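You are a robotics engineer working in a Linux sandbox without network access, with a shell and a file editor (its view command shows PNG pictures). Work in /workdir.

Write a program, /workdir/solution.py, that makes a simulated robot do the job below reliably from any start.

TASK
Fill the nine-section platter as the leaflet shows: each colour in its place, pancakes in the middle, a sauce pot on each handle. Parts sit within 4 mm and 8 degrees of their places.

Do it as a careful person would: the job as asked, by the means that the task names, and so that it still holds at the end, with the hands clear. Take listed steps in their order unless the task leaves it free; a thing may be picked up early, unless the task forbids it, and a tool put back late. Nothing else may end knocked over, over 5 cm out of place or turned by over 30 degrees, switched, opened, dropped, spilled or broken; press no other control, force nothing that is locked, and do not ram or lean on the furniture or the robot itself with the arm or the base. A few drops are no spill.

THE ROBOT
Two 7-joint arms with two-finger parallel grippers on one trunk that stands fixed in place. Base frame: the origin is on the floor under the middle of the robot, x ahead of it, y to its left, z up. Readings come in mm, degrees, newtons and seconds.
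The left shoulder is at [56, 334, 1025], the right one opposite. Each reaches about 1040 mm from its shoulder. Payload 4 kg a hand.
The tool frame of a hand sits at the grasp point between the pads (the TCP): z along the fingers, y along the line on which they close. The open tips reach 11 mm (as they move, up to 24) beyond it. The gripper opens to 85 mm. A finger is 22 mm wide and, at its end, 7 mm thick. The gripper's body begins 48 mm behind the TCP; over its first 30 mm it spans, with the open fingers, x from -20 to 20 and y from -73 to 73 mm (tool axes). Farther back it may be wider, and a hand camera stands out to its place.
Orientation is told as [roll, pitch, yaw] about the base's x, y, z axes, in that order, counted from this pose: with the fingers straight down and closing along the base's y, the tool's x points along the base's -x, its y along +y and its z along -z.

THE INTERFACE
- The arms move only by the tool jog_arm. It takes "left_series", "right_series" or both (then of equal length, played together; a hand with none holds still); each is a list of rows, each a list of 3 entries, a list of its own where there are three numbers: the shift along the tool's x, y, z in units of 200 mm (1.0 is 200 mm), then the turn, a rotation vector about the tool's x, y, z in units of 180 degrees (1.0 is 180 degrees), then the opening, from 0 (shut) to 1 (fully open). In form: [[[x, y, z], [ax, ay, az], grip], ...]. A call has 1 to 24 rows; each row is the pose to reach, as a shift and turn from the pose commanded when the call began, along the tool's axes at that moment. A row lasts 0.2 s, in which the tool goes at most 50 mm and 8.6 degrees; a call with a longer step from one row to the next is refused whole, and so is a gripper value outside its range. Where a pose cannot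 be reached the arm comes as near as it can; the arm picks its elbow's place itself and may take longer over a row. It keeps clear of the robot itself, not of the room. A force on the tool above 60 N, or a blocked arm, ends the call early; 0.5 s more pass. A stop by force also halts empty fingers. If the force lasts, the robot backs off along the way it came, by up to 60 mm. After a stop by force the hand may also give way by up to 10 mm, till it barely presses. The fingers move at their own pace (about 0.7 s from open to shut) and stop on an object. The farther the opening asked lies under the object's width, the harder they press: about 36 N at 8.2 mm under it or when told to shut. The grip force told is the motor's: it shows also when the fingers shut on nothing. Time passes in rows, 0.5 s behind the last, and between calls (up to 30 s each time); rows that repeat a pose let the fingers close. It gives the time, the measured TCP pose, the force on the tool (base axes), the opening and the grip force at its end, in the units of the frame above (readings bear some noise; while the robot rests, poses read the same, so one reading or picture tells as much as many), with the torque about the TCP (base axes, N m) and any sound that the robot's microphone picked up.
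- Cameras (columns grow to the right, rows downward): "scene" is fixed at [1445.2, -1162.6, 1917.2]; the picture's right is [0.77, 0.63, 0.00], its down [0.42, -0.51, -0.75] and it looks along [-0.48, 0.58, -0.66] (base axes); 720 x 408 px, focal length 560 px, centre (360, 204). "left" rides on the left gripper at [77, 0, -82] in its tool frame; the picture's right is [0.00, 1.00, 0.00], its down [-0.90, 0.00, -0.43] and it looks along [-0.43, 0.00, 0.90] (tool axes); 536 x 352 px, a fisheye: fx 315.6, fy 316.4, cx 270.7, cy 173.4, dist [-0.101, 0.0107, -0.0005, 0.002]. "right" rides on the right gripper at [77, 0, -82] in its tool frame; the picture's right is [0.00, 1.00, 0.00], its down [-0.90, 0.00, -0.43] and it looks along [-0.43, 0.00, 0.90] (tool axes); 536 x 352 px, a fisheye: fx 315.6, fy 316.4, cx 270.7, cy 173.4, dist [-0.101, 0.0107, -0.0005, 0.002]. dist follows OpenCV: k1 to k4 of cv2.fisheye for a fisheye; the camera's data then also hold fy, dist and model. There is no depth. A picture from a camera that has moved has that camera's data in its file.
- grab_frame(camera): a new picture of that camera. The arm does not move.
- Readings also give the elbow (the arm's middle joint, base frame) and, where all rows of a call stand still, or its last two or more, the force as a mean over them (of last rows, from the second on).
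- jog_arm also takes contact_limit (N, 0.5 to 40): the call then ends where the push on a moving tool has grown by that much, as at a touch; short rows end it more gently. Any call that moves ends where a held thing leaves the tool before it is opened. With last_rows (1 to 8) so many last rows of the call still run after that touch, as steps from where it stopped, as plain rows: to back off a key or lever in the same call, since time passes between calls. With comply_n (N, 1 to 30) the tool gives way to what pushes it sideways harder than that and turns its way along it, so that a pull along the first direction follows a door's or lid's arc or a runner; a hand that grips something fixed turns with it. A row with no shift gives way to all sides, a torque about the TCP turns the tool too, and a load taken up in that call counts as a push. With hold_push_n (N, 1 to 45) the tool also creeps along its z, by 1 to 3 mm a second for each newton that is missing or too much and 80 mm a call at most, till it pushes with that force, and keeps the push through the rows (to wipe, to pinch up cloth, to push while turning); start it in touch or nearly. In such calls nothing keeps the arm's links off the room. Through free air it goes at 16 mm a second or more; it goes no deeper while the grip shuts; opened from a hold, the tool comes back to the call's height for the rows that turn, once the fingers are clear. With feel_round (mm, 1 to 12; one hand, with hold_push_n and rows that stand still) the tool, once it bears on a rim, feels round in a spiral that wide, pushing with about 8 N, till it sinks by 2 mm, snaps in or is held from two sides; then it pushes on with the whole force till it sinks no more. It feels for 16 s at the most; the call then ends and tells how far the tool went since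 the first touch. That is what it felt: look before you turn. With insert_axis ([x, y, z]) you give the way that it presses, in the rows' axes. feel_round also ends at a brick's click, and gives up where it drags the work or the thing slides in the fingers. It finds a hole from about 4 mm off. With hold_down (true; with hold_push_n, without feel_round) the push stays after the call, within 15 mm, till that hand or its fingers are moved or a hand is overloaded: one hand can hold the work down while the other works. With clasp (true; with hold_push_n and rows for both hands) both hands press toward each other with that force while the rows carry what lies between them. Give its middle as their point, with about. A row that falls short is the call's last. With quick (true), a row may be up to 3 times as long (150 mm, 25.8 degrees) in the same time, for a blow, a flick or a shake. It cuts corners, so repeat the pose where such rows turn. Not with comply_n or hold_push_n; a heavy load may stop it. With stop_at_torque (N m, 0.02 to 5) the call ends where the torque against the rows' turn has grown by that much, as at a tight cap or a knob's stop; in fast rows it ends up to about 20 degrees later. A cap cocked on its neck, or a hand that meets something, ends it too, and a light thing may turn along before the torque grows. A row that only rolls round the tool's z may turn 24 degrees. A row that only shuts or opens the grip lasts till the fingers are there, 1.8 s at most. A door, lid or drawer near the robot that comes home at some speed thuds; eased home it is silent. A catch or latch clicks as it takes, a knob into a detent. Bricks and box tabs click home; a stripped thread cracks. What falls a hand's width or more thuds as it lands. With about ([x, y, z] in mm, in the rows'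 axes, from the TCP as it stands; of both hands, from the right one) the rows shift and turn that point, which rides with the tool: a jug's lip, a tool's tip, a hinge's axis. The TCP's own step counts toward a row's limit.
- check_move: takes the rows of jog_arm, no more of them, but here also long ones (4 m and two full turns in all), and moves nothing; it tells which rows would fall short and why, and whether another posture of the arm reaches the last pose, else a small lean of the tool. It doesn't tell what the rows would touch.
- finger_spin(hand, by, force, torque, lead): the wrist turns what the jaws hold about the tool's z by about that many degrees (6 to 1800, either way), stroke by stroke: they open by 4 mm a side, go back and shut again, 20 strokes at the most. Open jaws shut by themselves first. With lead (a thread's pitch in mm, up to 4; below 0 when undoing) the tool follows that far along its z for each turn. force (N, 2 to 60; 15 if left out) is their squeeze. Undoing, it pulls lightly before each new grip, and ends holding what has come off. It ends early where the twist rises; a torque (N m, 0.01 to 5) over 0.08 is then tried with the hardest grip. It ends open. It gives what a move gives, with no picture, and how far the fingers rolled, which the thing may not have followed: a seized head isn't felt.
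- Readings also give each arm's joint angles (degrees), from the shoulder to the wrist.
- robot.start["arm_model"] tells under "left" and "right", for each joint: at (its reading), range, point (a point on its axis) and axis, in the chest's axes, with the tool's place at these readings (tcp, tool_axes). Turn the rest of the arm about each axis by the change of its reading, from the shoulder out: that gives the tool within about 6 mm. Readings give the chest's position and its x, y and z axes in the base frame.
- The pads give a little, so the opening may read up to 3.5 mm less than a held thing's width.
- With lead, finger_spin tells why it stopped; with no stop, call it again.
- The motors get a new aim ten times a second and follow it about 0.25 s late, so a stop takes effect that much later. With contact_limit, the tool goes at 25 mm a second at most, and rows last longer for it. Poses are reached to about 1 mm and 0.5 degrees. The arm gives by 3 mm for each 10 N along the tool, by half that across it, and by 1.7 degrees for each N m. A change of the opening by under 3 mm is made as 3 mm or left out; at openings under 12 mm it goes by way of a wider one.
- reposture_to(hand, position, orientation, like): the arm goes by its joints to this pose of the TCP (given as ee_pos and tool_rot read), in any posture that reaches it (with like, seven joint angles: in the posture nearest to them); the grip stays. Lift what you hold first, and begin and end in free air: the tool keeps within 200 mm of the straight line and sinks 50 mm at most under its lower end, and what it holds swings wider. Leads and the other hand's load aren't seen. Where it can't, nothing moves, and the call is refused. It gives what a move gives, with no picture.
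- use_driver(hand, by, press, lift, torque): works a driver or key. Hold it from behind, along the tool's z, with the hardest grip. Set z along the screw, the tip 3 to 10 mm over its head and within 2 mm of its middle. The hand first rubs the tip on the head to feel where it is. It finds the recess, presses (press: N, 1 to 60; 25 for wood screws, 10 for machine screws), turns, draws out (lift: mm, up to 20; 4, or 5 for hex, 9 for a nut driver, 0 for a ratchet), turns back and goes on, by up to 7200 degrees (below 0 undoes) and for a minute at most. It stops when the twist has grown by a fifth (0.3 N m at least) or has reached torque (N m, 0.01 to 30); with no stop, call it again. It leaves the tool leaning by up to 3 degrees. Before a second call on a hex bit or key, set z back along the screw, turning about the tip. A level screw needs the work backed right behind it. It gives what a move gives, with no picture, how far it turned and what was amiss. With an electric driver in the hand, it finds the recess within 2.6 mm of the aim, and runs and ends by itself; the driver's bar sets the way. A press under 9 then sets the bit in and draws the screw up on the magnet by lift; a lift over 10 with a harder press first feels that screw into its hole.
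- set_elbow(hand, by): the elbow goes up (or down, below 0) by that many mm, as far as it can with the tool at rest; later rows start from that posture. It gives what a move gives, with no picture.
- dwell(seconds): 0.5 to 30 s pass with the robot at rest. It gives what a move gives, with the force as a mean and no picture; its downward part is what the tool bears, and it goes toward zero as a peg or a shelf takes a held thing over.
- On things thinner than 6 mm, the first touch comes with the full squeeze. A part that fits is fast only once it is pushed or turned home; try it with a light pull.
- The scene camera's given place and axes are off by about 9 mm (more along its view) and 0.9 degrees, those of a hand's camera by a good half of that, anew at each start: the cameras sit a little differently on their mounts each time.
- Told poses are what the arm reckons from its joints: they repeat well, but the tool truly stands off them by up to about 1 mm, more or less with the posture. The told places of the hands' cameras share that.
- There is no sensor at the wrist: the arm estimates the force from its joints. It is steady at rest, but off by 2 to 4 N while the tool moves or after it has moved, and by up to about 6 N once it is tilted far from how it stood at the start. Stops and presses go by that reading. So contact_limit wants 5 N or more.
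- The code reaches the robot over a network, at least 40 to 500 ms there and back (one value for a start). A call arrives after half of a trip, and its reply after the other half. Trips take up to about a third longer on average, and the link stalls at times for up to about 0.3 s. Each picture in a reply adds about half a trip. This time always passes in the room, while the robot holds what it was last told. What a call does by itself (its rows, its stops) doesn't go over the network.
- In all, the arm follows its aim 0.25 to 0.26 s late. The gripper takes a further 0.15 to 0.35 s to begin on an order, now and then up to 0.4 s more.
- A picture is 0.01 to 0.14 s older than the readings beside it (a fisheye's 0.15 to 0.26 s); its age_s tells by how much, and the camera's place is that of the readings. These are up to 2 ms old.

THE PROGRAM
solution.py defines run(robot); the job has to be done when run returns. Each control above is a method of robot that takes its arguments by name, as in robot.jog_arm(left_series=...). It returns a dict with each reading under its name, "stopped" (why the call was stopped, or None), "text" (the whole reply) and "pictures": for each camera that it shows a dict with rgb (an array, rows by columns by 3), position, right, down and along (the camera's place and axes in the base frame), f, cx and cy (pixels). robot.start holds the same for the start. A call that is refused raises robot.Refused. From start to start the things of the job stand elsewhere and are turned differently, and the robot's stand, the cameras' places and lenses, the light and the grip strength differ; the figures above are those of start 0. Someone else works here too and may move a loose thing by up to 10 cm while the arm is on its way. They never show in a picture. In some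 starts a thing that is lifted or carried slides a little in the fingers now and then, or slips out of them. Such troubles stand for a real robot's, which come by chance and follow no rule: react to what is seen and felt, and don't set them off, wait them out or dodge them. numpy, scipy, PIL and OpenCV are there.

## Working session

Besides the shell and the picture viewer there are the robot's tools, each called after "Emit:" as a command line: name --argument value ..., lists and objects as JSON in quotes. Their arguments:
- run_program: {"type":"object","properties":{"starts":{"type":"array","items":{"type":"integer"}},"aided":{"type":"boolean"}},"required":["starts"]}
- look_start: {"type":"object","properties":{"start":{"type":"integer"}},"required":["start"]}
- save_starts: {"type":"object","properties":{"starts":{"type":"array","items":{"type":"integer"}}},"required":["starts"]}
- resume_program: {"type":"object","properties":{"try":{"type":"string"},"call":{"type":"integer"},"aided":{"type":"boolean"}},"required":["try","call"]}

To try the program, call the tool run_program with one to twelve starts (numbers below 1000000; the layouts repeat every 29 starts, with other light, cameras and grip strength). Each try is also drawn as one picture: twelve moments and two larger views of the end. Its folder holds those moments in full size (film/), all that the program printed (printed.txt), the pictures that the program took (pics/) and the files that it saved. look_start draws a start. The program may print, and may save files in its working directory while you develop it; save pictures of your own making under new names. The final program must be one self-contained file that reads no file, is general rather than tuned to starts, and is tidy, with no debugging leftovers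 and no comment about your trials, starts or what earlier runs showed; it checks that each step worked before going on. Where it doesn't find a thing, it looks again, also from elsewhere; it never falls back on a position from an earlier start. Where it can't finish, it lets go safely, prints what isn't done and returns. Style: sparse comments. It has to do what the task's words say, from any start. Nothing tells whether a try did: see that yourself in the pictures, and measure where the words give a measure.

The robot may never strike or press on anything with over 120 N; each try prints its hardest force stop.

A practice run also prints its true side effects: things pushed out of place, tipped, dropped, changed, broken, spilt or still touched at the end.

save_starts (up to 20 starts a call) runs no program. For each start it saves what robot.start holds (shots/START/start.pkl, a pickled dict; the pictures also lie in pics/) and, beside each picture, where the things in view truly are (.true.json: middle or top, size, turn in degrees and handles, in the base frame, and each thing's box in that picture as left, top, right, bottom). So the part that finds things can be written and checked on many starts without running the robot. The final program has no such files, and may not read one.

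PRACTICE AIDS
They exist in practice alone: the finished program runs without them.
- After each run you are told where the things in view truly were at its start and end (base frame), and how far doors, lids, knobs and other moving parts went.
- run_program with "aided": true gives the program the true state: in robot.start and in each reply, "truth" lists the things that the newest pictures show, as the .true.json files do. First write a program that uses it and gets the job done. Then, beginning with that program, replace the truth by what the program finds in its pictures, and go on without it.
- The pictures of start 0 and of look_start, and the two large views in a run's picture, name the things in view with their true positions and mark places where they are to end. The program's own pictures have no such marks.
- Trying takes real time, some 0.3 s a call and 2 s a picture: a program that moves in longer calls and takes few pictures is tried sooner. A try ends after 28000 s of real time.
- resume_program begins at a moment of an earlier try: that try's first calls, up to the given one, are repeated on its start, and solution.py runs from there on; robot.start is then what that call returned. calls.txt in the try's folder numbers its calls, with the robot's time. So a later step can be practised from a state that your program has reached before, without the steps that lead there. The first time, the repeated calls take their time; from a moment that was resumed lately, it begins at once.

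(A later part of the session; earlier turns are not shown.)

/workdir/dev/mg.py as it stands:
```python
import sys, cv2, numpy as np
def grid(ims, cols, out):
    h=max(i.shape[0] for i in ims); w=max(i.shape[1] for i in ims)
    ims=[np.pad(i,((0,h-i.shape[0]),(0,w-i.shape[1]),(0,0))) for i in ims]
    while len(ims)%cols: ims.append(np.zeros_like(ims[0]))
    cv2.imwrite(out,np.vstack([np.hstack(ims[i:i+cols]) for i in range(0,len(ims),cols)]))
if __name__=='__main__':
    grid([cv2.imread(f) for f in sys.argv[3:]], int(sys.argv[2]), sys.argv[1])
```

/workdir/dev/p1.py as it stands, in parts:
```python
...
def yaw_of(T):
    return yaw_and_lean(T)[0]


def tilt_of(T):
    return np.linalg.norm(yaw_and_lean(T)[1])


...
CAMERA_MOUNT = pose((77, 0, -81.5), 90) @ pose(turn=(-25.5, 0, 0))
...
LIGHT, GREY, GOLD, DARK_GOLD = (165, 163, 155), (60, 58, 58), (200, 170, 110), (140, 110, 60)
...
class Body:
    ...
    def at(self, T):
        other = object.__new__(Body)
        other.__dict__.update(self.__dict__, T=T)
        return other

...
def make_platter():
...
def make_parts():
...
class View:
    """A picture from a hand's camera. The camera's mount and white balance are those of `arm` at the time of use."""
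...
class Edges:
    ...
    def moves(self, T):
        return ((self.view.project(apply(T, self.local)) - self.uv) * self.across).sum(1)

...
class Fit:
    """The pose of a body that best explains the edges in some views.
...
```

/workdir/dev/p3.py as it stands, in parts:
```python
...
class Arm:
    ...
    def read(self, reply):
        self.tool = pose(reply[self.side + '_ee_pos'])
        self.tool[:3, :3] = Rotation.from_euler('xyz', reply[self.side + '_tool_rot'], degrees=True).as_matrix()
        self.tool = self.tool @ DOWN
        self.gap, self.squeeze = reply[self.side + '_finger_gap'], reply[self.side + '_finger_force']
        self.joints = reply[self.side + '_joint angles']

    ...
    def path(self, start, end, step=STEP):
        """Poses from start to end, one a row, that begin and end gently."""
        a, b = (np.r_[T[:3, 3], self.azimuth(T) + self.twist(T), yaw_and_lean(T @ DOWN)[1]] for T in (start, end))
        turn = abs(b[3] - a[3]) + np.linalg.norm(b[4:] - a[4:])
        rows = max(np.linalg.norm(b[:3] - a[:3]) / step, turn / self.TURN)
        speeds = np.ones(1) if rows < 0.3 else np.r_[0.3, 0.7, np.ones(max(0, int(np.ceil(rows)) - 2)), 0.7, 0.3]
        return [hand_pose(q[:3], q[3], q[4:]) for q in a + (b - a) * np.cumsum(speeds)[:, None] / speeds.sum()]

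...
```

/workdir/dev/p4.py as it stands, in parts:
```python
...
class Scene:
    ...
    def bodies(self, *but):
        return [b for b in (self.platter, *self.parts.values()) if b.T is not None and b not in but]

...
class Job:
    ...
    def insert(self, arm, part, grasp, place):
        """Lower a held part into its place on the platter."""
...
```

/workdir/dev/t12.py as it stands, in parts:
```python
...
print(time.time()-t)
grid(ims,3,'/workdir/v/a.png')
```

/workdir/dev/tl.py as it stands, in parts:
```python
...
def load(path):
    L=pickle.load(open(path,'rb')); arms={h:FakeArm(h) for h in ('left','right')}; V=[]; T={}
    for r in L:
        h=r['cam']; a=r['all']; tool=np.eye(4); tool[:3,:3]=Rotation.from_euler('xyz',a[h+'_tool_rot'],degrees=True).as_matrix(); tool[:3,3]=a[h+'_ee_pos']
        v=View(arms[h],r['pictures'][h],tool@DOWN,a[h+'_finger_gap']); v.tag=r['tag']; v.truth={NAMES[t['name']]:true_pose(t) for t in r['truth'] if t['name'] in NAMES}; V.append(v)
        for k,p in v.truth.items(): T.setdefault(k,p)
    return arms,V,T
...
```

```bash
cd /workdir && cat > dev/rl.py <<'EOF'
# load a logged run: exec after p1..p4
import sys,pickle,glob,time,os
sys.path.insert(0,'/workdir/dev')
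from mg import grid
np.set_printoptions(precision=2,suppress=True,linewidth=200)
class FakeArm:
    def __init__(s,side): s.side=side; s.mount=CAMERA_MOUNT.copy(); s.white=np.array(LIGHT,float)
class Run:
    def __init__(s,pat):
        s.dir=sorted(glob.glob('/workdir/runs/%s*'%pat))[0]; s.log=pickle.load(open(s.dir+'/log.pkl','rb'))
        s.arms={h:FakeArm(h) for h in ('left','right')}
        for h in s.arms:
            if h in s.log: s.arms[h].mount,s.arms[h].white=s.log[h]
        s.v={r['n']:r for r in s.log['views']}; s.fits=s.log['fits']; s.cache={}
        s.bodies=dict(make_parts(),platter=make_platter())
    def view(s,n):
        if n not in s.cache:
            r=s.v[n]; im=cv2.imread('%s/pics/%03d_%s.png'%(s.dir,n,r['side']))[...,::-1]
            pic=dict(rgb=im,f=r['focal'][0],fy=r['focal'][1],cx=r['centre'][0],cy=r['centre'][1],dist=r['lens'][:4][::-1])
            v=View(s.arms[r['side']],pic,r['tool'],r['gap']); v.n=n
            if len(s.cache)>40: s.cache.clear()
            s.cache[n]=v
        return s.cache[n]
    def others(s,f): return [s.bodies[k].at(T) for k,T in f['others'].items()]
def draw(v,fits,s=1.5):
    im=cv2.resize(v.rgb[...,::-1].astype(np.uint8),None,fx=s,fy=s,interpolation=cv2.INTER_CUBIC)
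    for f in fits:
        if f.count<12: continue
        for e,(o,st) in zip(f.edges,f.matches):
            if e.view is v:
                m=e.moves(f.T); q=e.uv+e.across*m[:,None]
                for a,ok in zip(q,st/(1+(o-m)**4)): cv2.circle(im,tuple(np.round((a+.5)*s-.5).astype(int)),1 if s<2 else 2,(0,255,0) if ok>.5 else (255,0,255),-1)
    return im
def _p(T): return 'None' if T is None else '(%.1f %.1f %.1f|%.1f t%.1f)' % (*T[:3, 3], yaw_of(T), tilt_of(T))
EOF
cat > dev/h.py <<'EOF'
import os
os.environ['OMP_NUM_THREADS']='1'; os.environ['OPENBLAS_NUM_THREADS']='1'
exec(''.join(open('/workdir/dev/%s.py'%n).read() for n in ('p1','p2','p3','p4','rl')))
EOF
sed -n 53,150p runs/008_start116/trace.txt | cut -c1-200
```

```text
 45   123 PLAN beef right exact (0.0 0.0 40.3|90.0 t0.0) from (652.4 -220.0 852.3|0.4 t0.0) spot None cpu 11
 46   127     r jog  (652.9 -219.2 955.8|90.9 t0.4) gap 68.4 0.1 F [2.4, -0.9, -0.2] j3 29.9 j7 -87.3 
 47   127     look r 47
 47   127       fit beef  OK q0.89 n176 d [ 0.3 -0.1  1.1] [-0.1  0.1 -0. ] (652.7 -220.1 853.4|0.4 t0.1)
 47   127       fit egg yolk  FAIL q0.46 n64 d [ 0.2 -0.7 -0.3] [-0.  -0.   0.4] (653.1 -315.8 853.4|1.2 t0.1)
 47   127       fit egg yolk  FAIL q0.47 n64 d [ 0.3 -0.7 -0.5] [-0.1 -0.2  0.4] (653.2 -315.9 853.2|1.2 t0.3)
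 47   127       fit red cabbage  OK q0.81 n184 d [-0.7  0.5  0.8] [-0.   0.1  0.2] (738.5 -220.0 854.0|0.5 t0.1)
 47   127   find [] MISSING ['egg yolk']
 48   130     r jog  (652.6 -219.4 921.5|90.4 t0.4) gap 68.4 0.0 F [1.0, -0.8, -0.7] j3 29.6 j7 -87.0 
 49   132     r jog 7.0 (653.1 -220.5 894.1|90.4 t0.4) gap 68.4 0.1 F [-0.5, -2.1, -1.4] j3 29.0 j7 -86.0 
 50   132     look r 50
 50   132       fit beef  OK q0.70 n176 d [-0.   0.3  1.1] [0.1 0.  0.1] (652.6 -219.8 854.5|0.5 t0.1)
 50   132       fit beef  OK q0.76 n172 d [-0.6 -0.7  1.9] [-0.7  0.7  0. ] (652.1 -220.8 855.3|0.4 t1.1)
 51   133     r jog 7.0 (652.8 -219.2 895.0|90.4 t0.3) gap 68.4 0.1 F [0.1, -2.9, -1.5] j3 28.9 j7 -86.3 
 52   134     r jog  (652.9 -219.3 895.1|90.5 t0.3) gap 56.4 19.9 F [0.0, -3.2, -1.2] j3 28.9 j7 -86.3 
 53   138     r jog 15 (652.7 -219.1 942.6|90.4 t0.3) gap 56.4 19.2 F [0.7, -1.8, -3.7] j3 29.4 j7 -87.5 
 54   141     r jog  (572.6 -97.3 942.9|-167.6 t0.1) gap 56.4 19.6 F [1.4, -3.3, -2.8] j3 6.6 j7 -8.7 
 55   144     r jog  (504.8 5.6 941.0|-81.4 t0.3) gap 56.4 19.1 F [2.3, -3.5, -1.4] j3 -15.1 j7 54.3 
 56   144     look r 56
 56   144       fit beef HELD OK q0.69 n125 d [ 0.2  0.  -0.2] [ 0.  -0.1  0.1] (504.8 6.0 900.2|-171.3 t0.1)
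 56   144       fit beef HELD OK q0.75 n126 d [-0.1 -1.1  0.6] [-1.  -0.  -0.1] (505.0 7.2 900.9|-171.4 t1.0)
 56   144       fit platter  OK q0.87 n269 d [-0.1 -0.2 -0.3] [-0.   0.  -0.1] (567.7 15.3 849.9|8.6 t0.0)
 57   146     r jog  (505.0 4.6 934.6|-81.5 t0.3) gap 56.4 19.5 F [-0.1, -2.1, -1.9] j3 -15.1 j7 54.2 
 58   147     r jog  (504.8 5.9 933.2|-81.5 t0.3) gap 56.4 19.3 F [-1.0, -0.1, 0.3] j3 -15.0 j7 54.1 
 59   148     r jog  (504.8 4.5 934.4|-81.5 t0.3) gap 56.4 18.9 F [0.9, 0.0, -1.0] j3 -15.1 j7 54.2 
 60   150     r jog 7.0 (505.1 6.1 915.3|-81.5 t0.3) gap 56.4 19.2 F [3.5, -2.8, -0.2] j3 -14.9 j7 53.8 
 61   152     r jog 7.0 (511.3 6.2 896.6|-81.5 t0.7) gap 56.4 19.0 F [1.1, -1.2, -2.2] j3 -15.0 j7 54.3 
 62   154     r jog 7.0 (508.7 6.0 896.2|-81.5 t0.3) gap 56.4 19.6 F [0.0, -0.9, -0.1] j3 -14.7 j7 53.8 
 63   155     r jog  (508.8 5.9 896.2|-81.5 t0.3) gap 64.0 0.0 F [0.4, -0.7, -0.7] j3 -14.7 j7 53.8 
 64   158     r jog  (508.7 5.9 960.1|-81.5 t0.3) gap 64.0 0.2 F [0.9, -1.5, -0.1] j3 -15.5 j7 54.7 
 65   158     look r 65
 65   158       fit platter  OK q0.92 n338 d [-0.1 -0.2  0.3] [-0.  0. -0.] (567.6 15.1 850.2|8.6 t0.0)
 65   158       fit beef  OK q0.60 n143 d [-0.  -0.5  0.2] [-0.   0.   0.1] (508.7 6.7 855.4|-171.3 t0.0)
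 65   158       fit beef  OK q0.60 n143 d [-0.2 -0.4  0.2] [0.1 0.3 0.1] (508.8 6.7 855.4|-171.3 t0.3)
 65   158 PLACED beef [ 1.1 -0.5  0.2] 0.1 True
 65   158 PLAN red cabbage right exact (0.0 0.0 40.3|90.0 t0.0) from (738.5 -220.0 854.0|0.5 t0.1) spot None cpu 12
 66   162     r jog  (632.9 -116.9 960.1|176.4 t0.3) gap 68.8 0.0 F [0.6, -0.5, -1.2] j3 8.3 j7 -20.7 
 67   165     r jog  (738.2 -219.3 959.2|90.7 t0.4) gap 68.8 0.0 F [0.4, -0.7, -0.4] j3 22.1 j7 -95.1 
 68   165     look r 68
 68   165       fit red cabbage  OK q0.93 n176 d [ 0.1 -0.3  0.2] [-0.   0.  -0.2] (738.6 -220.3 854.2|0.3 t0.1)
 68   165       fit cucumber  FAIL q0.46 n67 d [ 0.2 -0.2 -0.2] [ 0.  -0.  -0.4] (739.1 -314.8 853.3|-178.4 t0.0)
 68   165       fit cucumber  OK q0.52 n67 d [-0.4  0.5 -3. ] [ 1.  0. -1.] (739.7 -315.5 850.5|-179.0 t1.0)
 68   165   find [] MISSING ['cucumber']
 69   168     r jog  (739.1 -220.5 923.0|90.2 t0.1) gap 68.8 0.0 F [-0.1, -2.6, -1.3] j3 21.9 j7 -93.9 
 70   170     r jog 7.0 (738.6 -220.0 894.4|90.2 t0.1) gap 68.8 0.0 F [1.4, -1.2, -1.3] j3 21.7 j7 -93.0 
 71   170     look r 71
 71   170       fit red cabbage  OK q0.69 n176 d [-0.4 -0.4  1.1] [-0.   0.  -0.2] (738.2 -220.7 855.3|0.1 t0.1)
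 71   170       fit red cabbage  OK q0.74 n176 d [-0.7 -0.5  0.9] [-0.4  1.5  0.4] (737.9 -220.8 855.2|0.8 t1.7)
 72   171     r jog 7.0 (738.9 -219.9 895.8|90.2 t0.1) gap 68.8 0.1 F [-0.3, -2.0, -1.7] j3 21.7 j7 -93.0 
 73   173     r jog  (738.1 -220.5 896.0|90.2 t0.1) gap 56.4 19.7 F [0.7, -1.0, -1.6] j3 21.7 j7 -92.9 
 74   176     r jog 15 (738.4 -220.1 941.3|90.2 t0.1) gap 56.4 19.1 F [0.3, -0.6, -2.0] j3 21.6 j7 -94.8 
 75   179     r jog  (605.7 65.5 940.3|143.8 t0.3) gap 56.4 19.8 F [0.6, -0.7, -1.2] j3 15.8 j7 -67.7 
 76   179     look r 76
 76   179       fit red cabbage HELD OK q0.73 n130 d [-0.5  0.1  0. ] [-0.   0.1  0.2] (605.6 65.3 899.6|53.9 t0.1)
 76   179       fit red cabbage HELD OK q0.70 n130 d [-0.4 -0.2 -0.4] [-1.1  0.1 -0. ] (605.8 65.2 899.1|53.7 t1.1)
 76   179       fit platter  OK q0.86 n202 d [-0.2 -0.3  0.1] [-0.   0.   0.1] (567.5 14.8 850.3|8.7 t0.0)
 77   180     r jog  (604.3 66.3 934.5|143.8 t0.1) gap 56.4 19.5 F [0.5, -0.3, -0.9] j3 15.8 j7 -67.7 
 78   181     r jog  (605.8 66.5 933.0|143.3 t0.1) gap 56.4 19.4 F [0.8, -0.3, -0.5] j3 15.8 j7 -68.2 
 79   182     r jog  (604.7 66.4 934.6|143.8 t0.1) gap 56.4 19.4 F [1.5, 0.3, -3.0] j3 15.8 j7 -67.7 
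 80   184     r jog 7.0 (605.3 66.4 915.7|143.8 t0.5) gap 56.4 19.7 F [2.3, -2.7, -1.7] j3 15.6 j7 -67.2 
 81   187     r jog 7.0 (600.9 61.0 897.2|143.2 t0.2) gap 56.4 19.9 F [-0.2, -2.2, -1.4] j3 15.6 j7 -67.1 
 82   188     r jog 7.0 (602.6 62.7 897.0|143.7 t0.4) gap 56.4 19.8 F [-1.4, -1.4, 1.4] j3 15.5 j7 -66.6 
 83   189     r jog  (602.5 62.6 895.3|143.7 t0.4) gap 64.0 0.1 F [1.3, -2.0, -1.0] j3 15.5 j7 -66.6 
 84   192     r jog  (603.0 62.6 960.4|143.7 t0.4) gap 64.0 0.0 F [0.7, -2.4, -0.6] j3 15.5 j7 -67.9 
 85   192     look r 85
 85   192       fit platter  OK q0.88 n234 d [0.1 0.1 0.2] [-0.  0. -0.] (567.6 14.9 850.5|8.7 t0.0)
 85   192       fit red cabbage  OK q0.70 n145 d [0.4 0.2 0.5] [-0.   0.   0.1] (602.8 63.0 856.0|53.8 t0.0)
 85   192       fit red cabbage  OK q0.70 n145 d [0.2 0.  0.7] [-0.1  0.3  0.1] (602.9 62.8 856.2|53.8 t0.3)
 85   192 PLACED red cabba [1.2 0.1 0.5] 0.1 True
 85   192 PLAN egg yolk right exact (0.0 0.0 40.3|90.0 t0.0) from (652.9 -315.2 853.7|0.8 t0.1) spot None cpu 12
 86   196     r jog  (653.7 -315.7 957.6|91.2 t0.4) gap 68.8 0.1 F [0.5, 0.2, -1.2] j3 27.9 j7 -78.0 
 87   196     look r 87
 87   196       fit egg yolk  OK q0.68 n176 d [-0.3  0.3  0.4] [-0.   0.   0.3] (652.6 -314.8 854.1|1.1 t0.1)
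 87   196       fit egg yolk  OK q0.70 n176 d [-0.9 -0.3  1.1] [-0.5  1.   0.5] (652.0 -315.4 854.7|1.4 t1.1)
 87   196       fit cucumber  OK q0.88 n148 d [0.7 0.1 0.9] [-0.  -0.   0.3] (738.6 -315.1 854.4|-177.7 t0.0)
 87   196       fit mushroom  OK q0.72 n68 d [-0.4  0.9  0.2] [-0.   0.  -0.2] (652.8 -409.4 854.2|-3.9 t0.0)
 88   198     r jog  (652.4 -314.2 922.1|90.7 t0.1) gap 68.8 0.1 F [0.5, -2.2, -0.5] j3 27.7 j7 -77.9 
 89   200     r jog 7.0 (652.0 -315.2 894.6|91.0 t0.2) gap 68.8 0.0 F [0.4, -0.8, -1.0] j3 27.2 j7 -77.1 
 90   200     look r 90
 90   200       fit egg yolk  OK q0.54 n169 d [ 0.3 -0.5  1.3] [-0.   0.  -0.2] (652.8 -315.3 855.4|1.0 t0.1)
 90   200       fit egg yolk  OK q0.59 n169 d [-0.3 -1.   1.8] [0.7 1.1 0.2] (652.2 -315.8 855.9|1.3 t1.2)
 91   202     r jog 7.0 (653.7 -315.4 895.7|91.0 t0.2) gap 68.8 0.0 F [0.4, -0.3, -0.9] j3 27.2 j7 -77.1 
 92   203     r jog  (653.7 -315.3 895.8|91.5 t0.2) gap 56.4 20.1 F [0.7, -0.5, -0.9] j3 27.1 j7 -76.7 
 93   206     r jog 15 (653.2 -315.6 944.5|91.5 t0.2) gap 56.4 19.8 F [0.8, -0.6, -1.9] j3 27.6 j7 -77.9 
 94   211     r jog  (517.1 54.1 944.2|-125.9 t0.4) gap 56.4 19.7 F [0.8, -2.0, -1.1] j3 -7.5 j7 11.2 
 95   211     look r 95
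 95   211       fit egg yolk HELD FAIL q0.48 n129 d [-0.3 -1.2 -1.2] [-0.1  0.1 -0.2] (518.7 54.6 902.6|143.3 t0.4)
 95   211       fit egg yolk HELD OK q0.60 n131 d [ 0.2 -0.8 -5. ] [-1.5 -0.   0.4] (518.0 54.6 898.8|143.9 t1.8)
 95   211       fit platter  OK q0.92 n223 d [0.2 0.1 0.1] [-0.  -0.  -0.2] (567.8 15.1 850.5|8.5 t0.0)
 96   213     r jog  (516.2 52.8 938.8|-126.5 t1.3) gap 56.4 19.5 F [0.7, -0.4, -1.1] j3 -6.8 j7 10.2 
 97   214     r jog  (516.6 54.3 938.8|-126.0 t1.6) gap 56.4 20.1 F [0.6, -2.4, -0.5] j3 -7.1 j7 10.9 
 98   215     r jog  (516.9 53.6 939.1|-126.5 t1.3) gap 56.4 19.9 F [0.7, -1.8, -2.1] j3 -6.8 j7 10.2 
 99   217     r jog 7.0 (516.5 53.3 921.1|-126.5 t1.3) gap 56.4 19.8 F [1.1, -0.2, -0.1] j3 -7.0 j7 10.4 
100   219     r jog 7.0 (521.7 49.6 902.9|-126.5 t1.1) gap 56.4 20.0 F [-0.7, -0.1, 1.5] j3 -7.0 j7 10.8 
101   221     r jog 7.0 (521.5 49.9 902.9|-126.1 t1.3) gap 56.4 20.2 F [0.1, -3.2, 5.0] j3 -6.9 j7 10.8 
102   224     r jog 15 (519.8 51.2 945.9|-126.0 t1.7) gap 56.4 20.0 F [2.3, -1.7, -1.3] j3 -7.0 j7 11.0 
102   224 TROUBLE egg yolk: it did not come up
102   224 RECOVER
```

```bash
cd /workdir && cat > dev/u1.py <<'EOF'
exec(open('/workdir/dev/h.py').read())
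R=Run(sys.argv[1]); ims=[]
for a in sys.argv[2:]:
    n,name=a.split(':'); n=int(n)
    f=[f for f in R.fits if f['n']==n and f['name'].startswith(name)][0]
    v=R.view(n); F=Fit(R.bodies[f['name']].at(f['T0']),[v],R.others(f),f['spread'],f['frame'])
    print(n,f['name'],'q %.2f'%F.quality,F.count,_p(F.T))
    im=draw(v,[F],2); cv2.putText(im,str(n),(5,25),0,0.8,(255,255,0),2); ims.append(im)
grid(ims,2,'/workdir/v/a.png')
EOF
python3 dev/u1.py 008 50:beef 56:beef 90:egg 95:egg
```

```text
[ WARN:0@0.458] global loadsave.cpp:275 findDecoder imread_('/workdir/runs/008_start116/pics/050_right.png'): can't open/read file: check file path/integrity
Traceback (most recent call last):
  File "/workdir/dev/u1.py", line 6, in <module>
    v=R.view(n); F=Fit(R.bodies[f['name']].at(f['T0']),[v],R.others(f),f['spread'],f['frame'])
  File "<string>", line 1546, in view
TypeError: 'NoneType' object is not subscriptable
```

View /workdir/v/a.png

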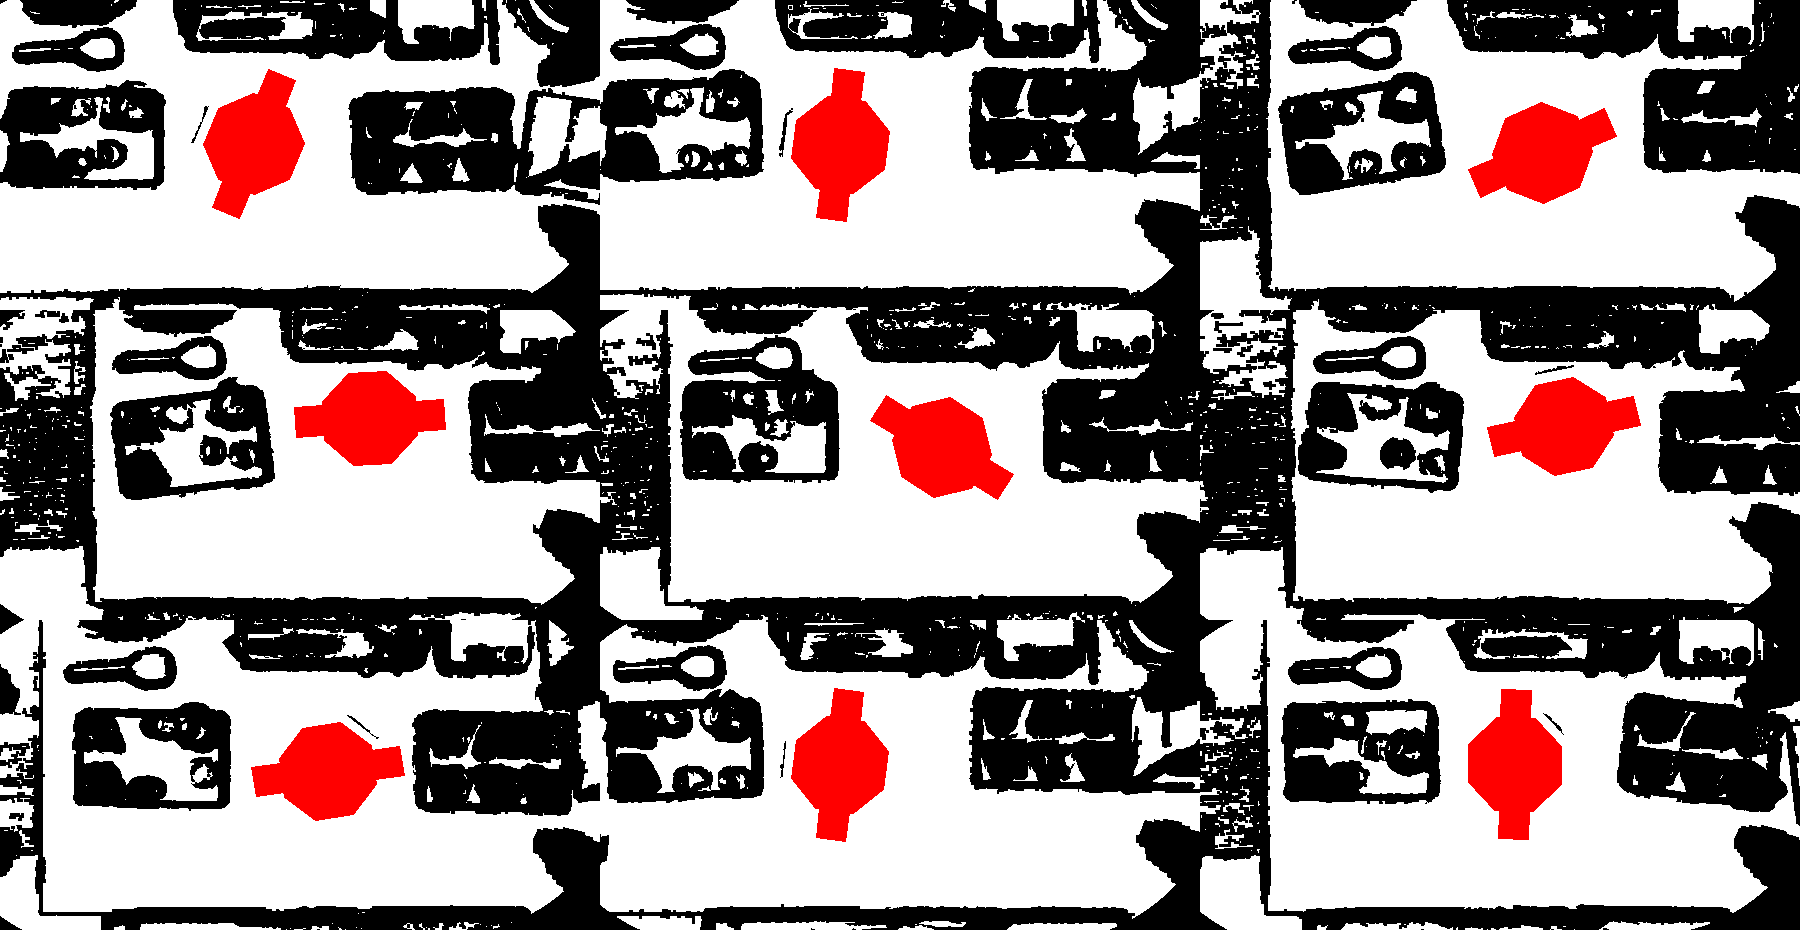

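```bash
cd /workdir && ls runs/008_start116/pics | head -30; sed -n 45,58p runs/008_start116/calls.txt | cut -c1-150
```

```text
000_left.json
000_left.png
000_right.json
000_right.png
000_scene.json
000_scene.png
006_right.json
006_right.png
010_right.json
010_right.png
013_right.json
013_right.png
015_right.json
015_right.png
019_left.json
019_left.png
022_left.json
022_left.png
024_left.json
024_left.png
027_left.json
027_left.png
029_left.json
029_left.png
032_left.json
032_left.png
034_left.json
034_left.png
040_right.json
040_right.png
45 123.0 s grab_frame
46 127.2 s jog_arm
47 127.4 s grab_frame
48 129.5 s jog_arm
49 131.7 s jog_arm
50 131.9 s grab_frame
51 133.2 s jog_arm
52 134.5 s jog_arm
53 137.5 s jog_arm
54 141.0 s jog_arm
55 144.3 s jog_arm
56 144.5 s grab_frame
57 145.8 s jog_arm
58 146.9 s jog_arm
```

```bash
cd /workdir && ls runs/008_start116/pics | grep png | tr '\n' ' ' | cut -c1-1500; echo; grep look runs/008_start116/trace.txt | awk '{printf "%s ", $1}' | cut -c1-900; ls runs/008_start116/pics | grep -c png; grep -c look runs/008_start116/trace.txt
```

```text
000_left.png 000_right.png 000_scene.png 006_right.png 010_right.png 013_right.png 015_right.png 019_left.png 022_left.png 024_left.png 027_left.png 029_left.png 032_left.png 034_left.png 040_right.png 044_right.png 046_right.png 049_right.png 059_right.png 062_right.png 065_right.png 073_right.png 083_right.png 087_right.png 090_right.png 096_right.png 107_right.png 109_right.png 112_right.png 118_right.png 129_right.png 138_left.png 144_right.png 147_right.png 152_right.png 161_right.png 164_right.png 167_right.png 172_right.png 181_right.png 183_right.png 187_right.png 192_right.png 194_right.png 204_left.png 210_right.png 213_right.png 223_left.png 229_right.png 231_right.png 234_right.png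 238_right.png 240_right.png 250_left.png 256_right.png 259_right.png 264_right.png 266_right.png 274_right.png 276_right.png 279_right.png 283_right.png 286_right.png 295_left.png 297_left.png 301_left.png 306_left.png 315_left.png 318_left.png 320_left.png 322_left.png 324_left.png 326_left.png 328_left.png 330_left.png 332_left.png 335_left.png 337_left.png 339_left.png 341_left.png 343_left.png 345_left.png 347_left.png 350_left.png 356_left.png 363_left.png 370_left.png 374_left.png 379_left.png 387_left.png 394_left.png 397_left.png 401_left.png 403_left.png 406_left.png 410_left.png 413_left.png 416_left.png 420_left.png 422_left.png 425_left.png 430_left.png 440_left.png 449_left.png 451_left.png 453_left.png 455_left.png 458_left.png 462_left.png 466_left.png 473_left.png 475_le

4 7 9 11 14 16 18 20 22 24 26 30 33 35 37 45 47 50 56 65 68 71 76 85 87 90 95 104 112 117 120 124 133 135 138 143 151 153 156 161 163 172 177 180 189 194 196 199 203 205 214 219 222 227 229 236 238 241 245 247 256 258 261 266 275 277 279 281 283 285 287 289 291 293 295 297 299 301 303 305 308 313 320 327 330 335 343 349 352 356 358 361 365 367 370 374 376 379 384 393 402 404 406 408 411 415 418 425 427 429 431 434 439 445 447 450 455 462 464 467 472 474 481 485 488 492 499 502 504 506 509 514 516 523 525 528 533 535 542 544 547 551 553 560 562 565 569 571 578 580 583 588 590 597 599 602 607 609 616 618 621 625 627 634 636 638 640 644 647 649 651 655 658 660 662 666 669 671 673 675 679 682 684 686 
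187
184
```

```bash
cd /workdir && python3 - <<'EOF'
s=open('dev/rl.py').read()
s=s.replace("s.fits=s.log['fits']; s.cache={}","s.fits=s.log['fits']; s.cache={}\n        files=sorted([f for f in glob.glob(s.dir+'/pics/*.png') if int(os.path.basename(f).split('_')[0])>0],key=lambda f:int(os.path.basename(f).split('_')[0])); s.file=dict(zip(s.v,files))")
s=s.replace("cv2.imread('%s/pics/%03d_%s.png'%(s.dir,n,r['side']))","cv2.imread(s.file[n])")
open('dev/rl.py','w').write(s)
EOF
python3 dev/u1.py 008 50:beef 56:beef 90:egg 95:egg
```

```text
50 beef q 0.70 176 (652.6 -219.8 854.5|0.5 t0.1)
56 beef q 0.69 125 (504.8 6.0 900.2|-171.3 t0.1)
90 egg yolk q 0.54 169 (652.8 -315.3 855.4|1.0 t0.1)
95 egg yolk q 0.48 129 (518.7 54.6 902.6|143.3 t0.4)
```

View /workdir/v/a.png

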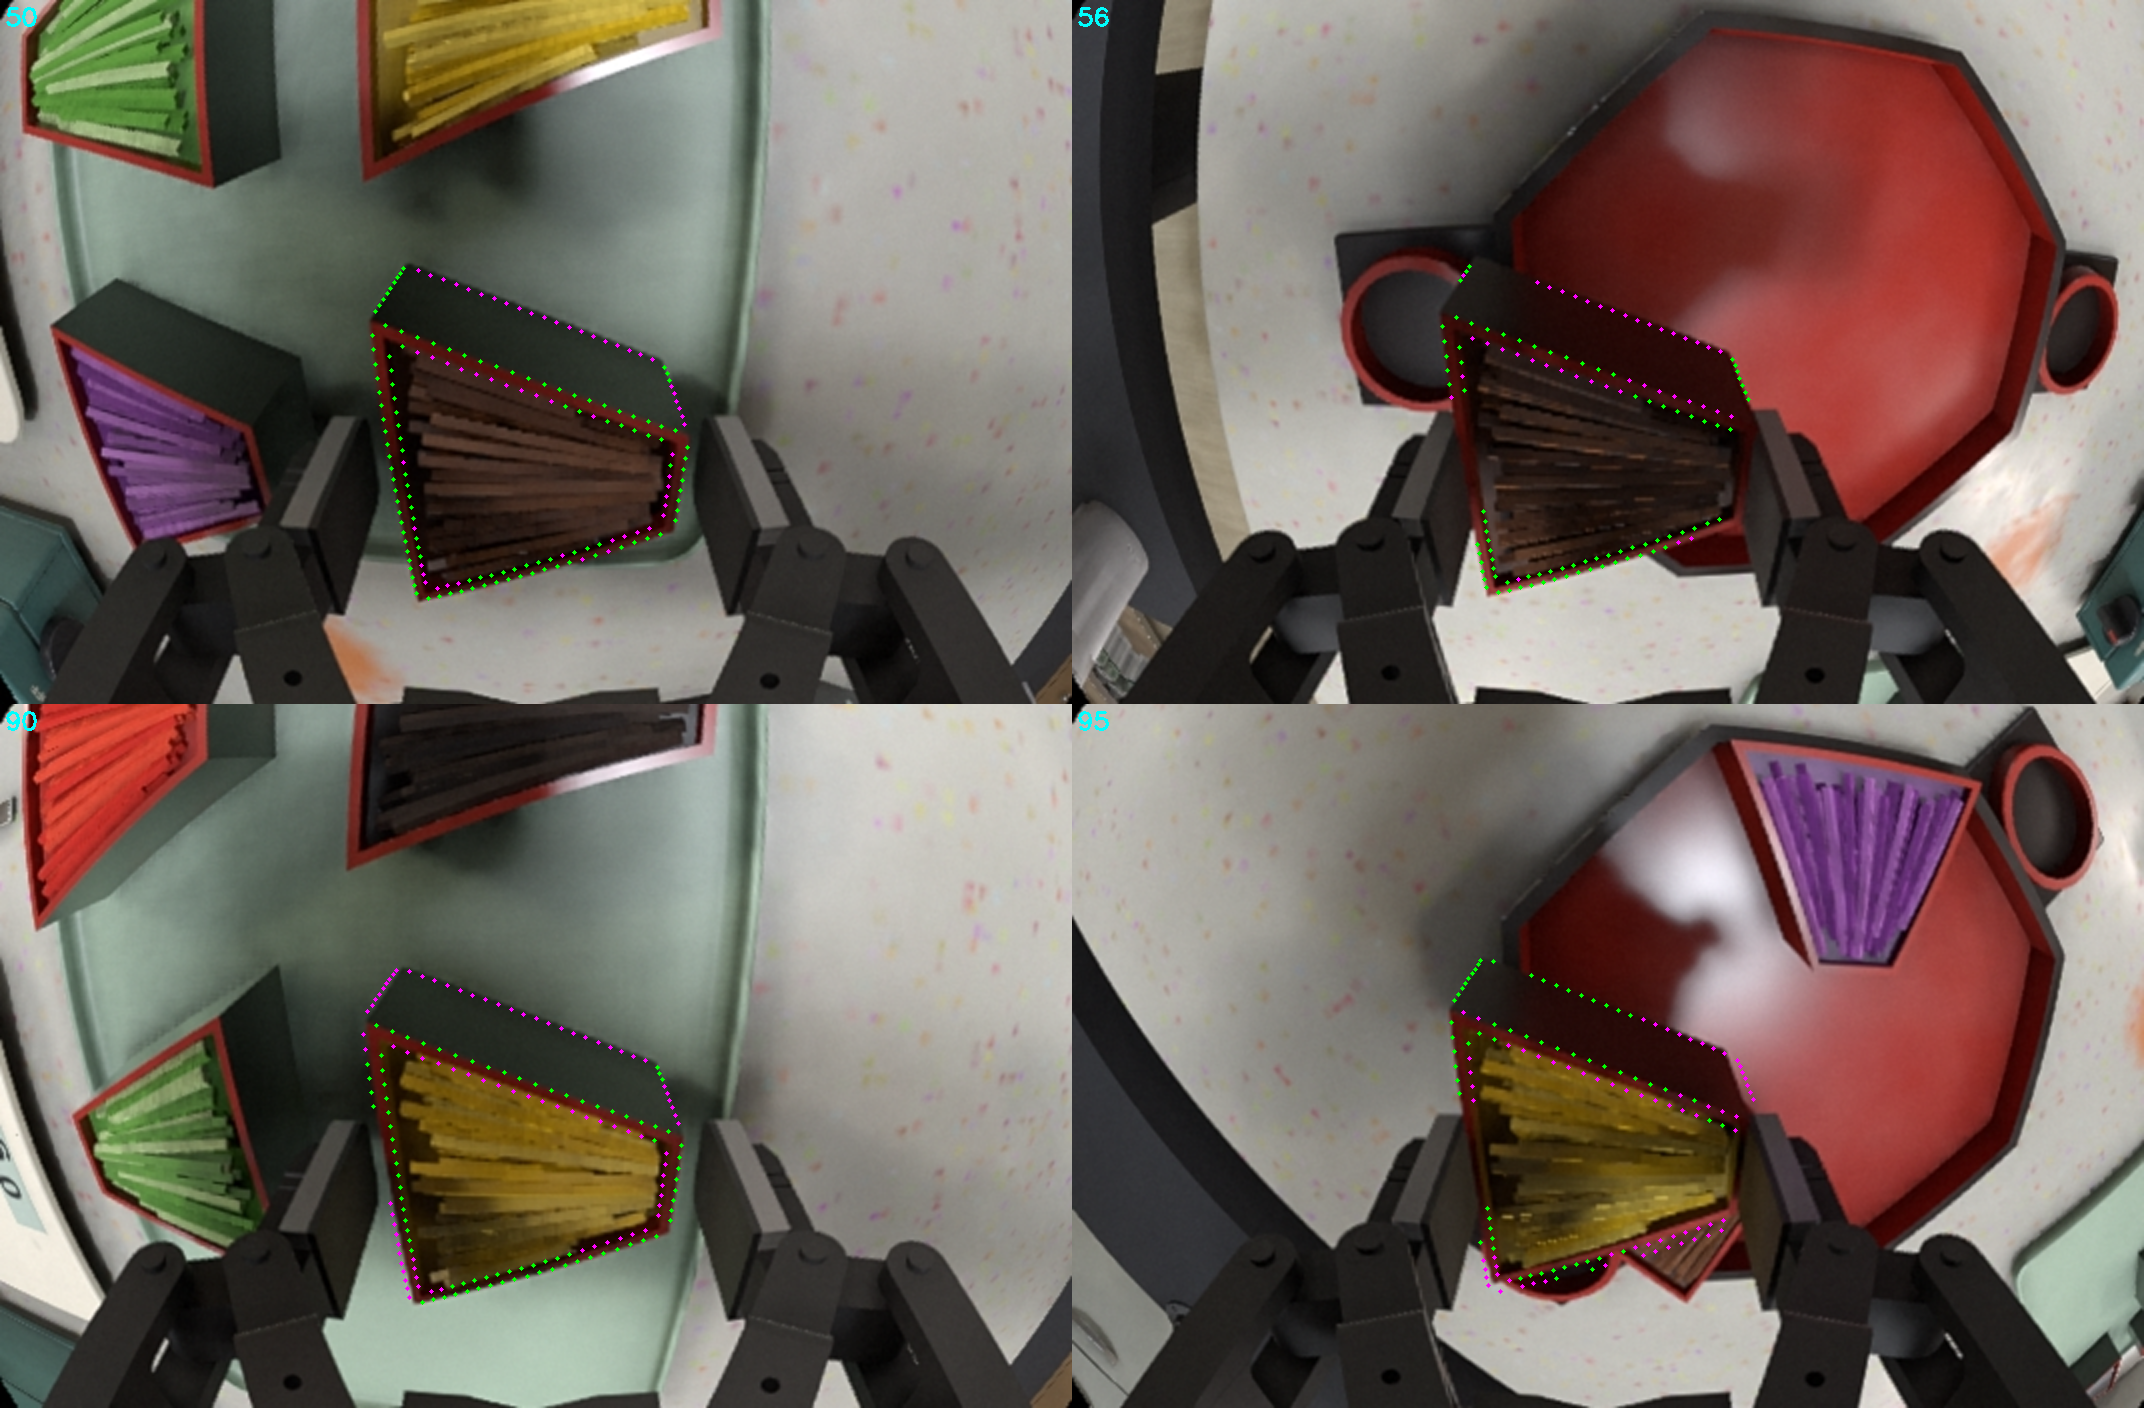

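```bash
cd /workdir && cat > dev/u2.py <<'EOF'
exec(open('/workdir/dev/h.py').read())
R=Run(sys.argv[1]); ims=[]
for a in sys.argv[2:]:
    n=int(a); v=R.view(n)
    im=v.rgb[120:310,170:360,::-1]; im=(255*(im/255)**0.6).astype(np.uint8)
    im=cv2.resize(im,None,fx=4,fy=4,interpolation=cv2.INTER_CUBIC); cv2.putText(im,str(n),(5,25),0,0.8,(255,255,0),2); ims.append(im)
grid(ims,3 if len(ims)>4 else 2,'/workdir/v/a.png')
EOF
python3 dev/u2.py 008 71 124 308 313; grep -E "^(124|308|313) " runs/008_start116/trace.txt | cut -c1-170
```

```text
124   273     look r 124
124   273       fit cucumber HELD OK q0.60 n133 d [ 0.3  0.4 -0.1] [-0.3 -0.   0.2] (558.4 79.2 902.0|98.8 t0.3)
124   273       fit cucumber HELD OK q0.58 n132 d [-0.2 -0.5  1.4] [-0.6 -0.1  0.2] (559.3 78.8 903.5|98.9 t0.7)
124   273       fit platter  OK q0.91 n144 d [-0.4 -0.8  0.3] [-0. -0.  0.] (567.4 14.7 850.1|8.7 t0.0)
308   622     look l 308
308   622       fit egg white  OK q0.65 n176 d [-0.1 -0.7  0. ] [ 0.1  0.  -0.2] (735.4 474.5 853.1|178.8 t0.1)
308   622       fit egg white  OK q0.71 n176 d [0.6 0.6 1.1] [ 1.8 -1.   0.5] (734.7 473.1 854.1|179.6 t2.1)
313   633     look l 313
313   633       fit egg white HELD OK q0.67 n126 d [-0.2  1.  -1.4] [0.3 0.1 0.1] (531.5 -36.7 913.8|-126.7 t0.4)
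313   633       fit egg white HELD OK q0.66 n125 d [ 0.1  0.6 -3.1] [1.  0.1 0. ] (531.0 -36.7 912.0|-126.8 t1.2)
313   633       fit platter  OK q0.90 n142 d [0.1 0.6 0.3] [ 0.  -0.   0.2] (567.3 15.5 850.1|8.6 t0.0)
```

View /workdir/v/a.png

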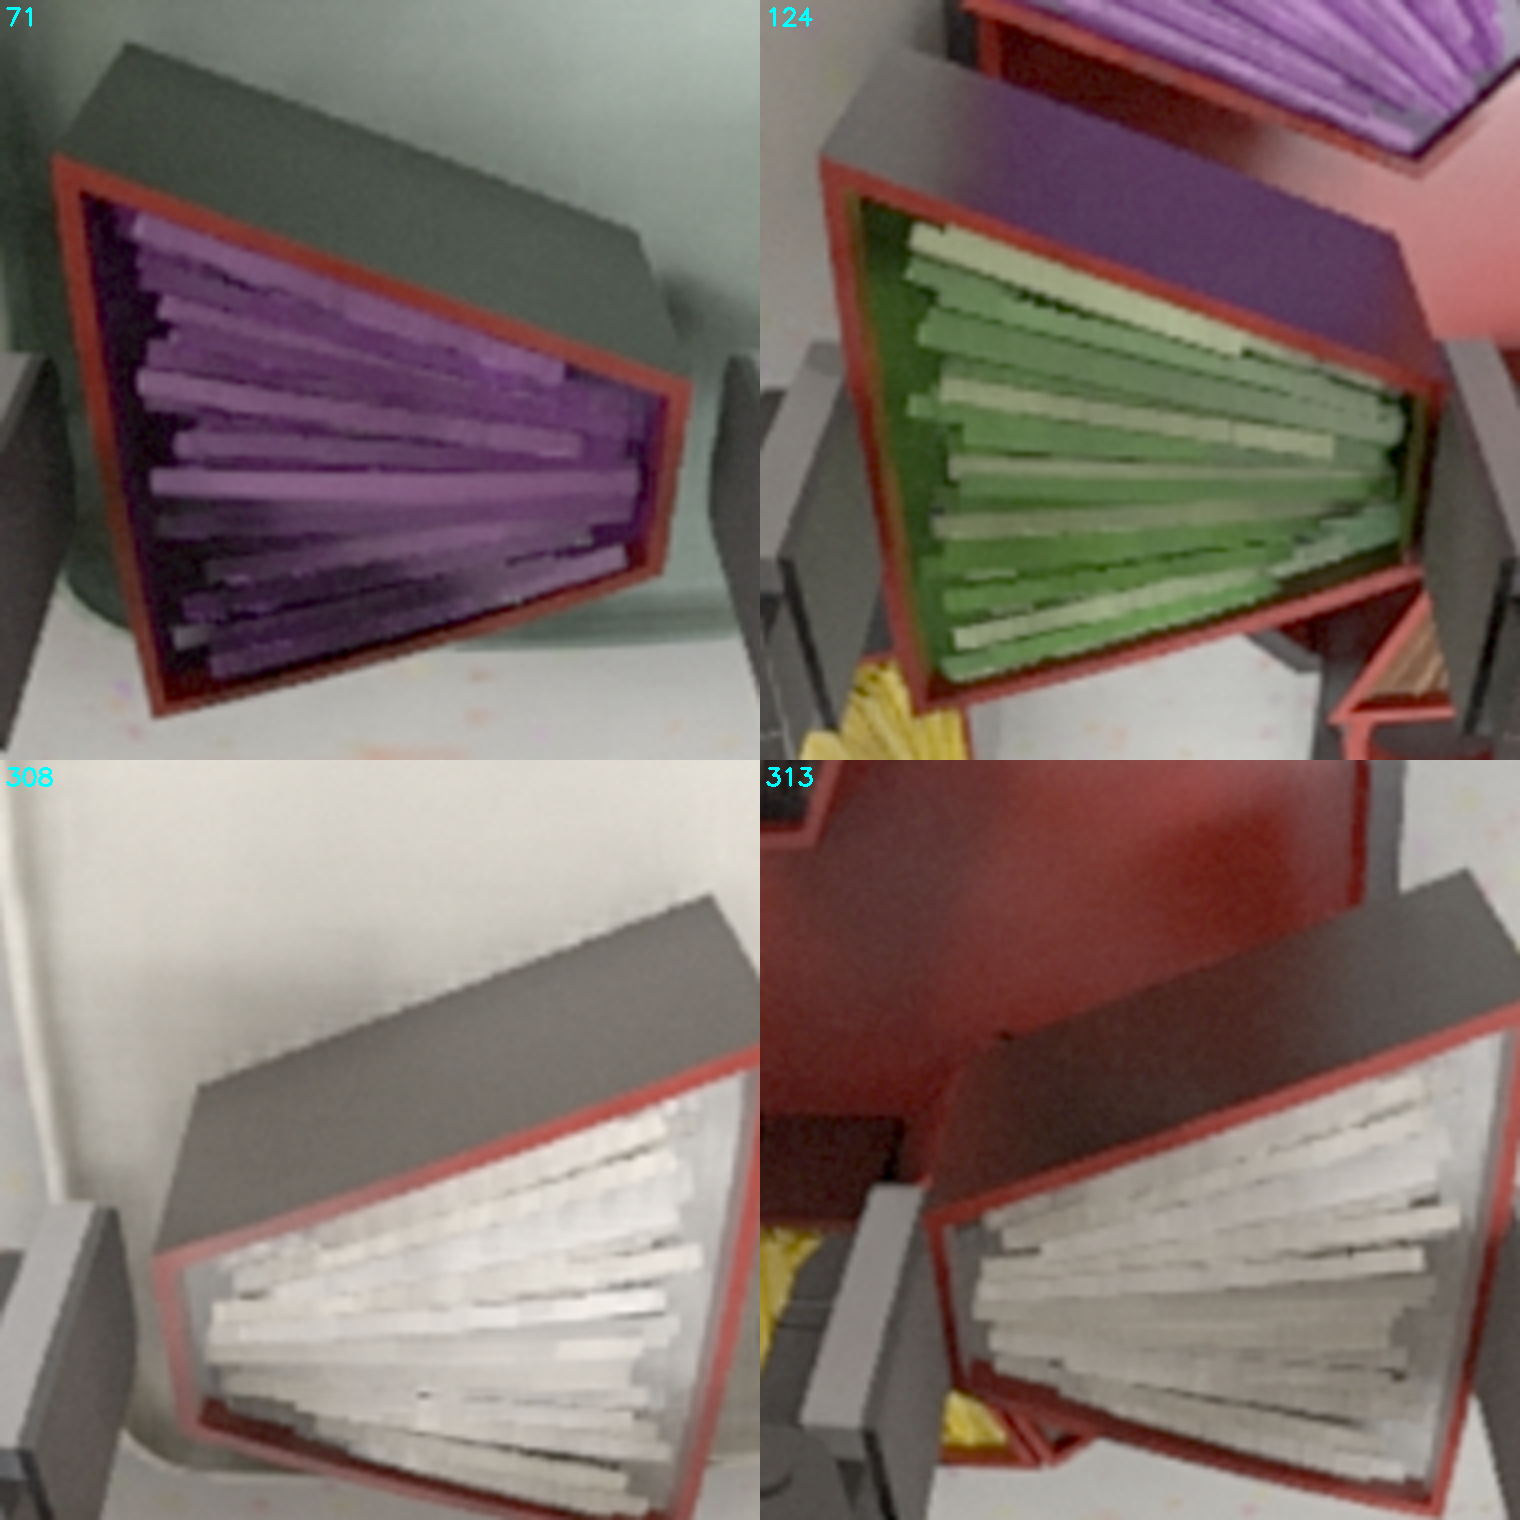

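```bash
cd /workdir && sed -n 433,453p runs/008_start116/trace.txt | cut -c1-170; grep "fit platter" runs/008_start116/trace.txt | awk '{printf "%s:%s:%s:%s ", $1,$5,$6,$7}' | fold -w 220
```

```text
275   560 PLAN carrot left exact (0.0 0.0 40.3|90.0 t0.0) from (649.8 475.0 853.1|-178.1 t0.1) spot None cpu 18
276   564     l jog  (650.7 475.2 959.9|-88.5 t0.1) gap 68.8 0.1 F [-0.7, -0.5, 0.5] j3 16.2 j7 -71.0 
277   564     look l 277
277   564       fit carrot  FAIL q0.43 n176 d [ 0.3  0.4 -1.6] [-0.  -0.   0.4] (649.5 474.6 851.5|-177.8 t0.1)
277   564       fit carrot  OK q0.51 n176 d [-2.1 -2.9 -2. ] [-5.7  4.   1. ] (651.8 478.0 851.1|-177.2 t7.0)
277   564   find [] MISSING ['carrot']
277   564 SEARCH
278   568     l jog  (649.1 474.7 1019.8|-165.7 t0.2) gap 84.7 0.1 F [-0.7, -1.0, 0.6] j3 0.5 j7 -0.2 
279   568     look l 279
279   568       fit carrot  OK q0.81 n155 d [ 0.5  0.5 -1.8] [-0.   0.   0.4] (649.3 474.5 851.4|-177.8 t0.1)
279   568 PLAN carrot left exact (0.0 0.0 40.3|90.0 t0.0) from (649.3 474.5 851.4|-177.8 t0.1) spot None cpu 19
280   572     l jog  (649.2 474.2 956.2|-87.9 t0.1) gap 68.8 0.1 F [-0.3, -0.5, -0.2] j3 16.6 j7 -71.3 
281   572     look l 281
281   572       fit carrot  FAIL q0.46 n176 d [ 0.1  0.6 -0.7] [-0.1 -0.   1. ] (649.2 473.9 850.6|-176.8 t0.1)
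281   572       fit carrot  FAIL q0.48 n176 d [-2.1 -3.3 -0.5] [-5.9  3.8  0.6] (651.3 477.9 850.8|-177.2 t7.1)
281   572   find [] MISSING ['carrot']
281   572 SEARCH
282   575     l jog  (649.3 474.8 1020.4|-166.2 t0.3) gap 84.7 0.0 F [-0.2, -1.2, -0.4] j3 0.6 j7 0.3 
283   575     look l 283
283   575       fit carrot  OK q0.80 n155 d [ 0.1 -0.3 -0.7] [-0.  0.  0.] (649.2 474.7 850.6|-177.7 t0.1)
283   575 PLAN carrot left exact (0.0 0.0 40.3|90.0 t0.0) from (649.2 474.7 850.6|-177.7 t0.1) spot None cpu 19
37:OK:q0.83:n189 45:OK:q0.85:n191 56:OK:q0.87:n269 65:OK:q0.92:n338 76:OK:q0.86:n202 85:OK:q0.88:n234 95:OK:q0.92:n223 112:OK:q0.85:n291 124:OK:q0.91:n144 133:OK:q0.94:n196 143:OK:q0.79:n142 151:OK:q0.84:n182 161:FAIL:q0
.78:n80 172:OK:q0.86:n264 189:OK:q0.85:n261 203:FAIL:q0.80:n86 214:OK:q0.84:n262 227:FAIL:q0.83:n79 245:FAIL:q0.85:n84 256:OK:q0.84:n259 266:OK:q0.88:n148 275:OK:q0.90:n237 313:OK:q0.90:n142 335:OK:q0.85:n147 356:OK:q0.8
3:n231 365:OK:q0.84:n228 374:OK:q0.84:n226 384:OK:q0.87:n148 393:OK:q0.90:n142 402:OK:q0.85:n213 404:OK:q0.81:n202 406:OK:q0.81:n180 425:OK:q0.81:n192 427:OK:q0.82:n203 429:OK:q0.80:n177 439:OK:q0.86:n217 445:OK:q0.86:n2
14 455:OK:q0.84:n197 462:OK:q0.85:n202 472:FAIL:q0.73:n56 481:OK:q0.80:n211 492:OK:q0.86:n98 499:FAIL:q0.75:n92 502:OK:q0.81:n162 504:OK:q0.81:n147 514:FAIL:q0.69:n62 523:OK:q0.79:n153 533:FAIL:q0.61:n63 542:OK:q0.79:n16
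0 551:FAIL:q0.68:n59 560:OK:q0.82:n164 569:FAIL:q0.59:n60 578:OK:q0.81:n156 588:FAIL:q0.65:n62 597:OK:q0.80:n157 607:FAIL:q0.66:n63 616:OK:q0.81:n158 625:FAIL:q0.68:n63 634:OK:q0.79:n164 636:OK:q0.80:n153 638:OK:q0.80:n1
52 640:OK:q0.80:n178 644:FAIL:q0.64:n76 647:OK:q0.82:n163 649:OK:q0.81:n165 651:OK:q0.79:n146 655:FAIL:q0.66:n84 658:OK:q0.82:n165 660:OK:q0.81:n154 662:OK:q0.82:n153 666:FAIL:q0.61:n84 669:OK:q0.81:n157 671:OK:q0.80:n15
6 673:OK:q0.80:n154 675:OK:q0.79:n178 679:FAIL:q0.64:n84 682:OK:q0.82:n162 684:OK:q0.80:n161 686:OK:q0.81:n151 
```

```bash
cd /workdir && python3 dev/u1.py 008 161:platter 472:platter 514:platter 644:platter
```

```text
161 platter q 0.78 80 (566.7 15.2 849.6|8.6 t0.0)
472 platter q 0.73 56 (566.3 15.3 850.1|8.4 t0.0)
514 platter q 0.69 62 (566.3 15.1 850.0|8.7 t0.0)
644 platter q 0.64 76 (566.6 15.7 849.7|8.5 t0.0)
```

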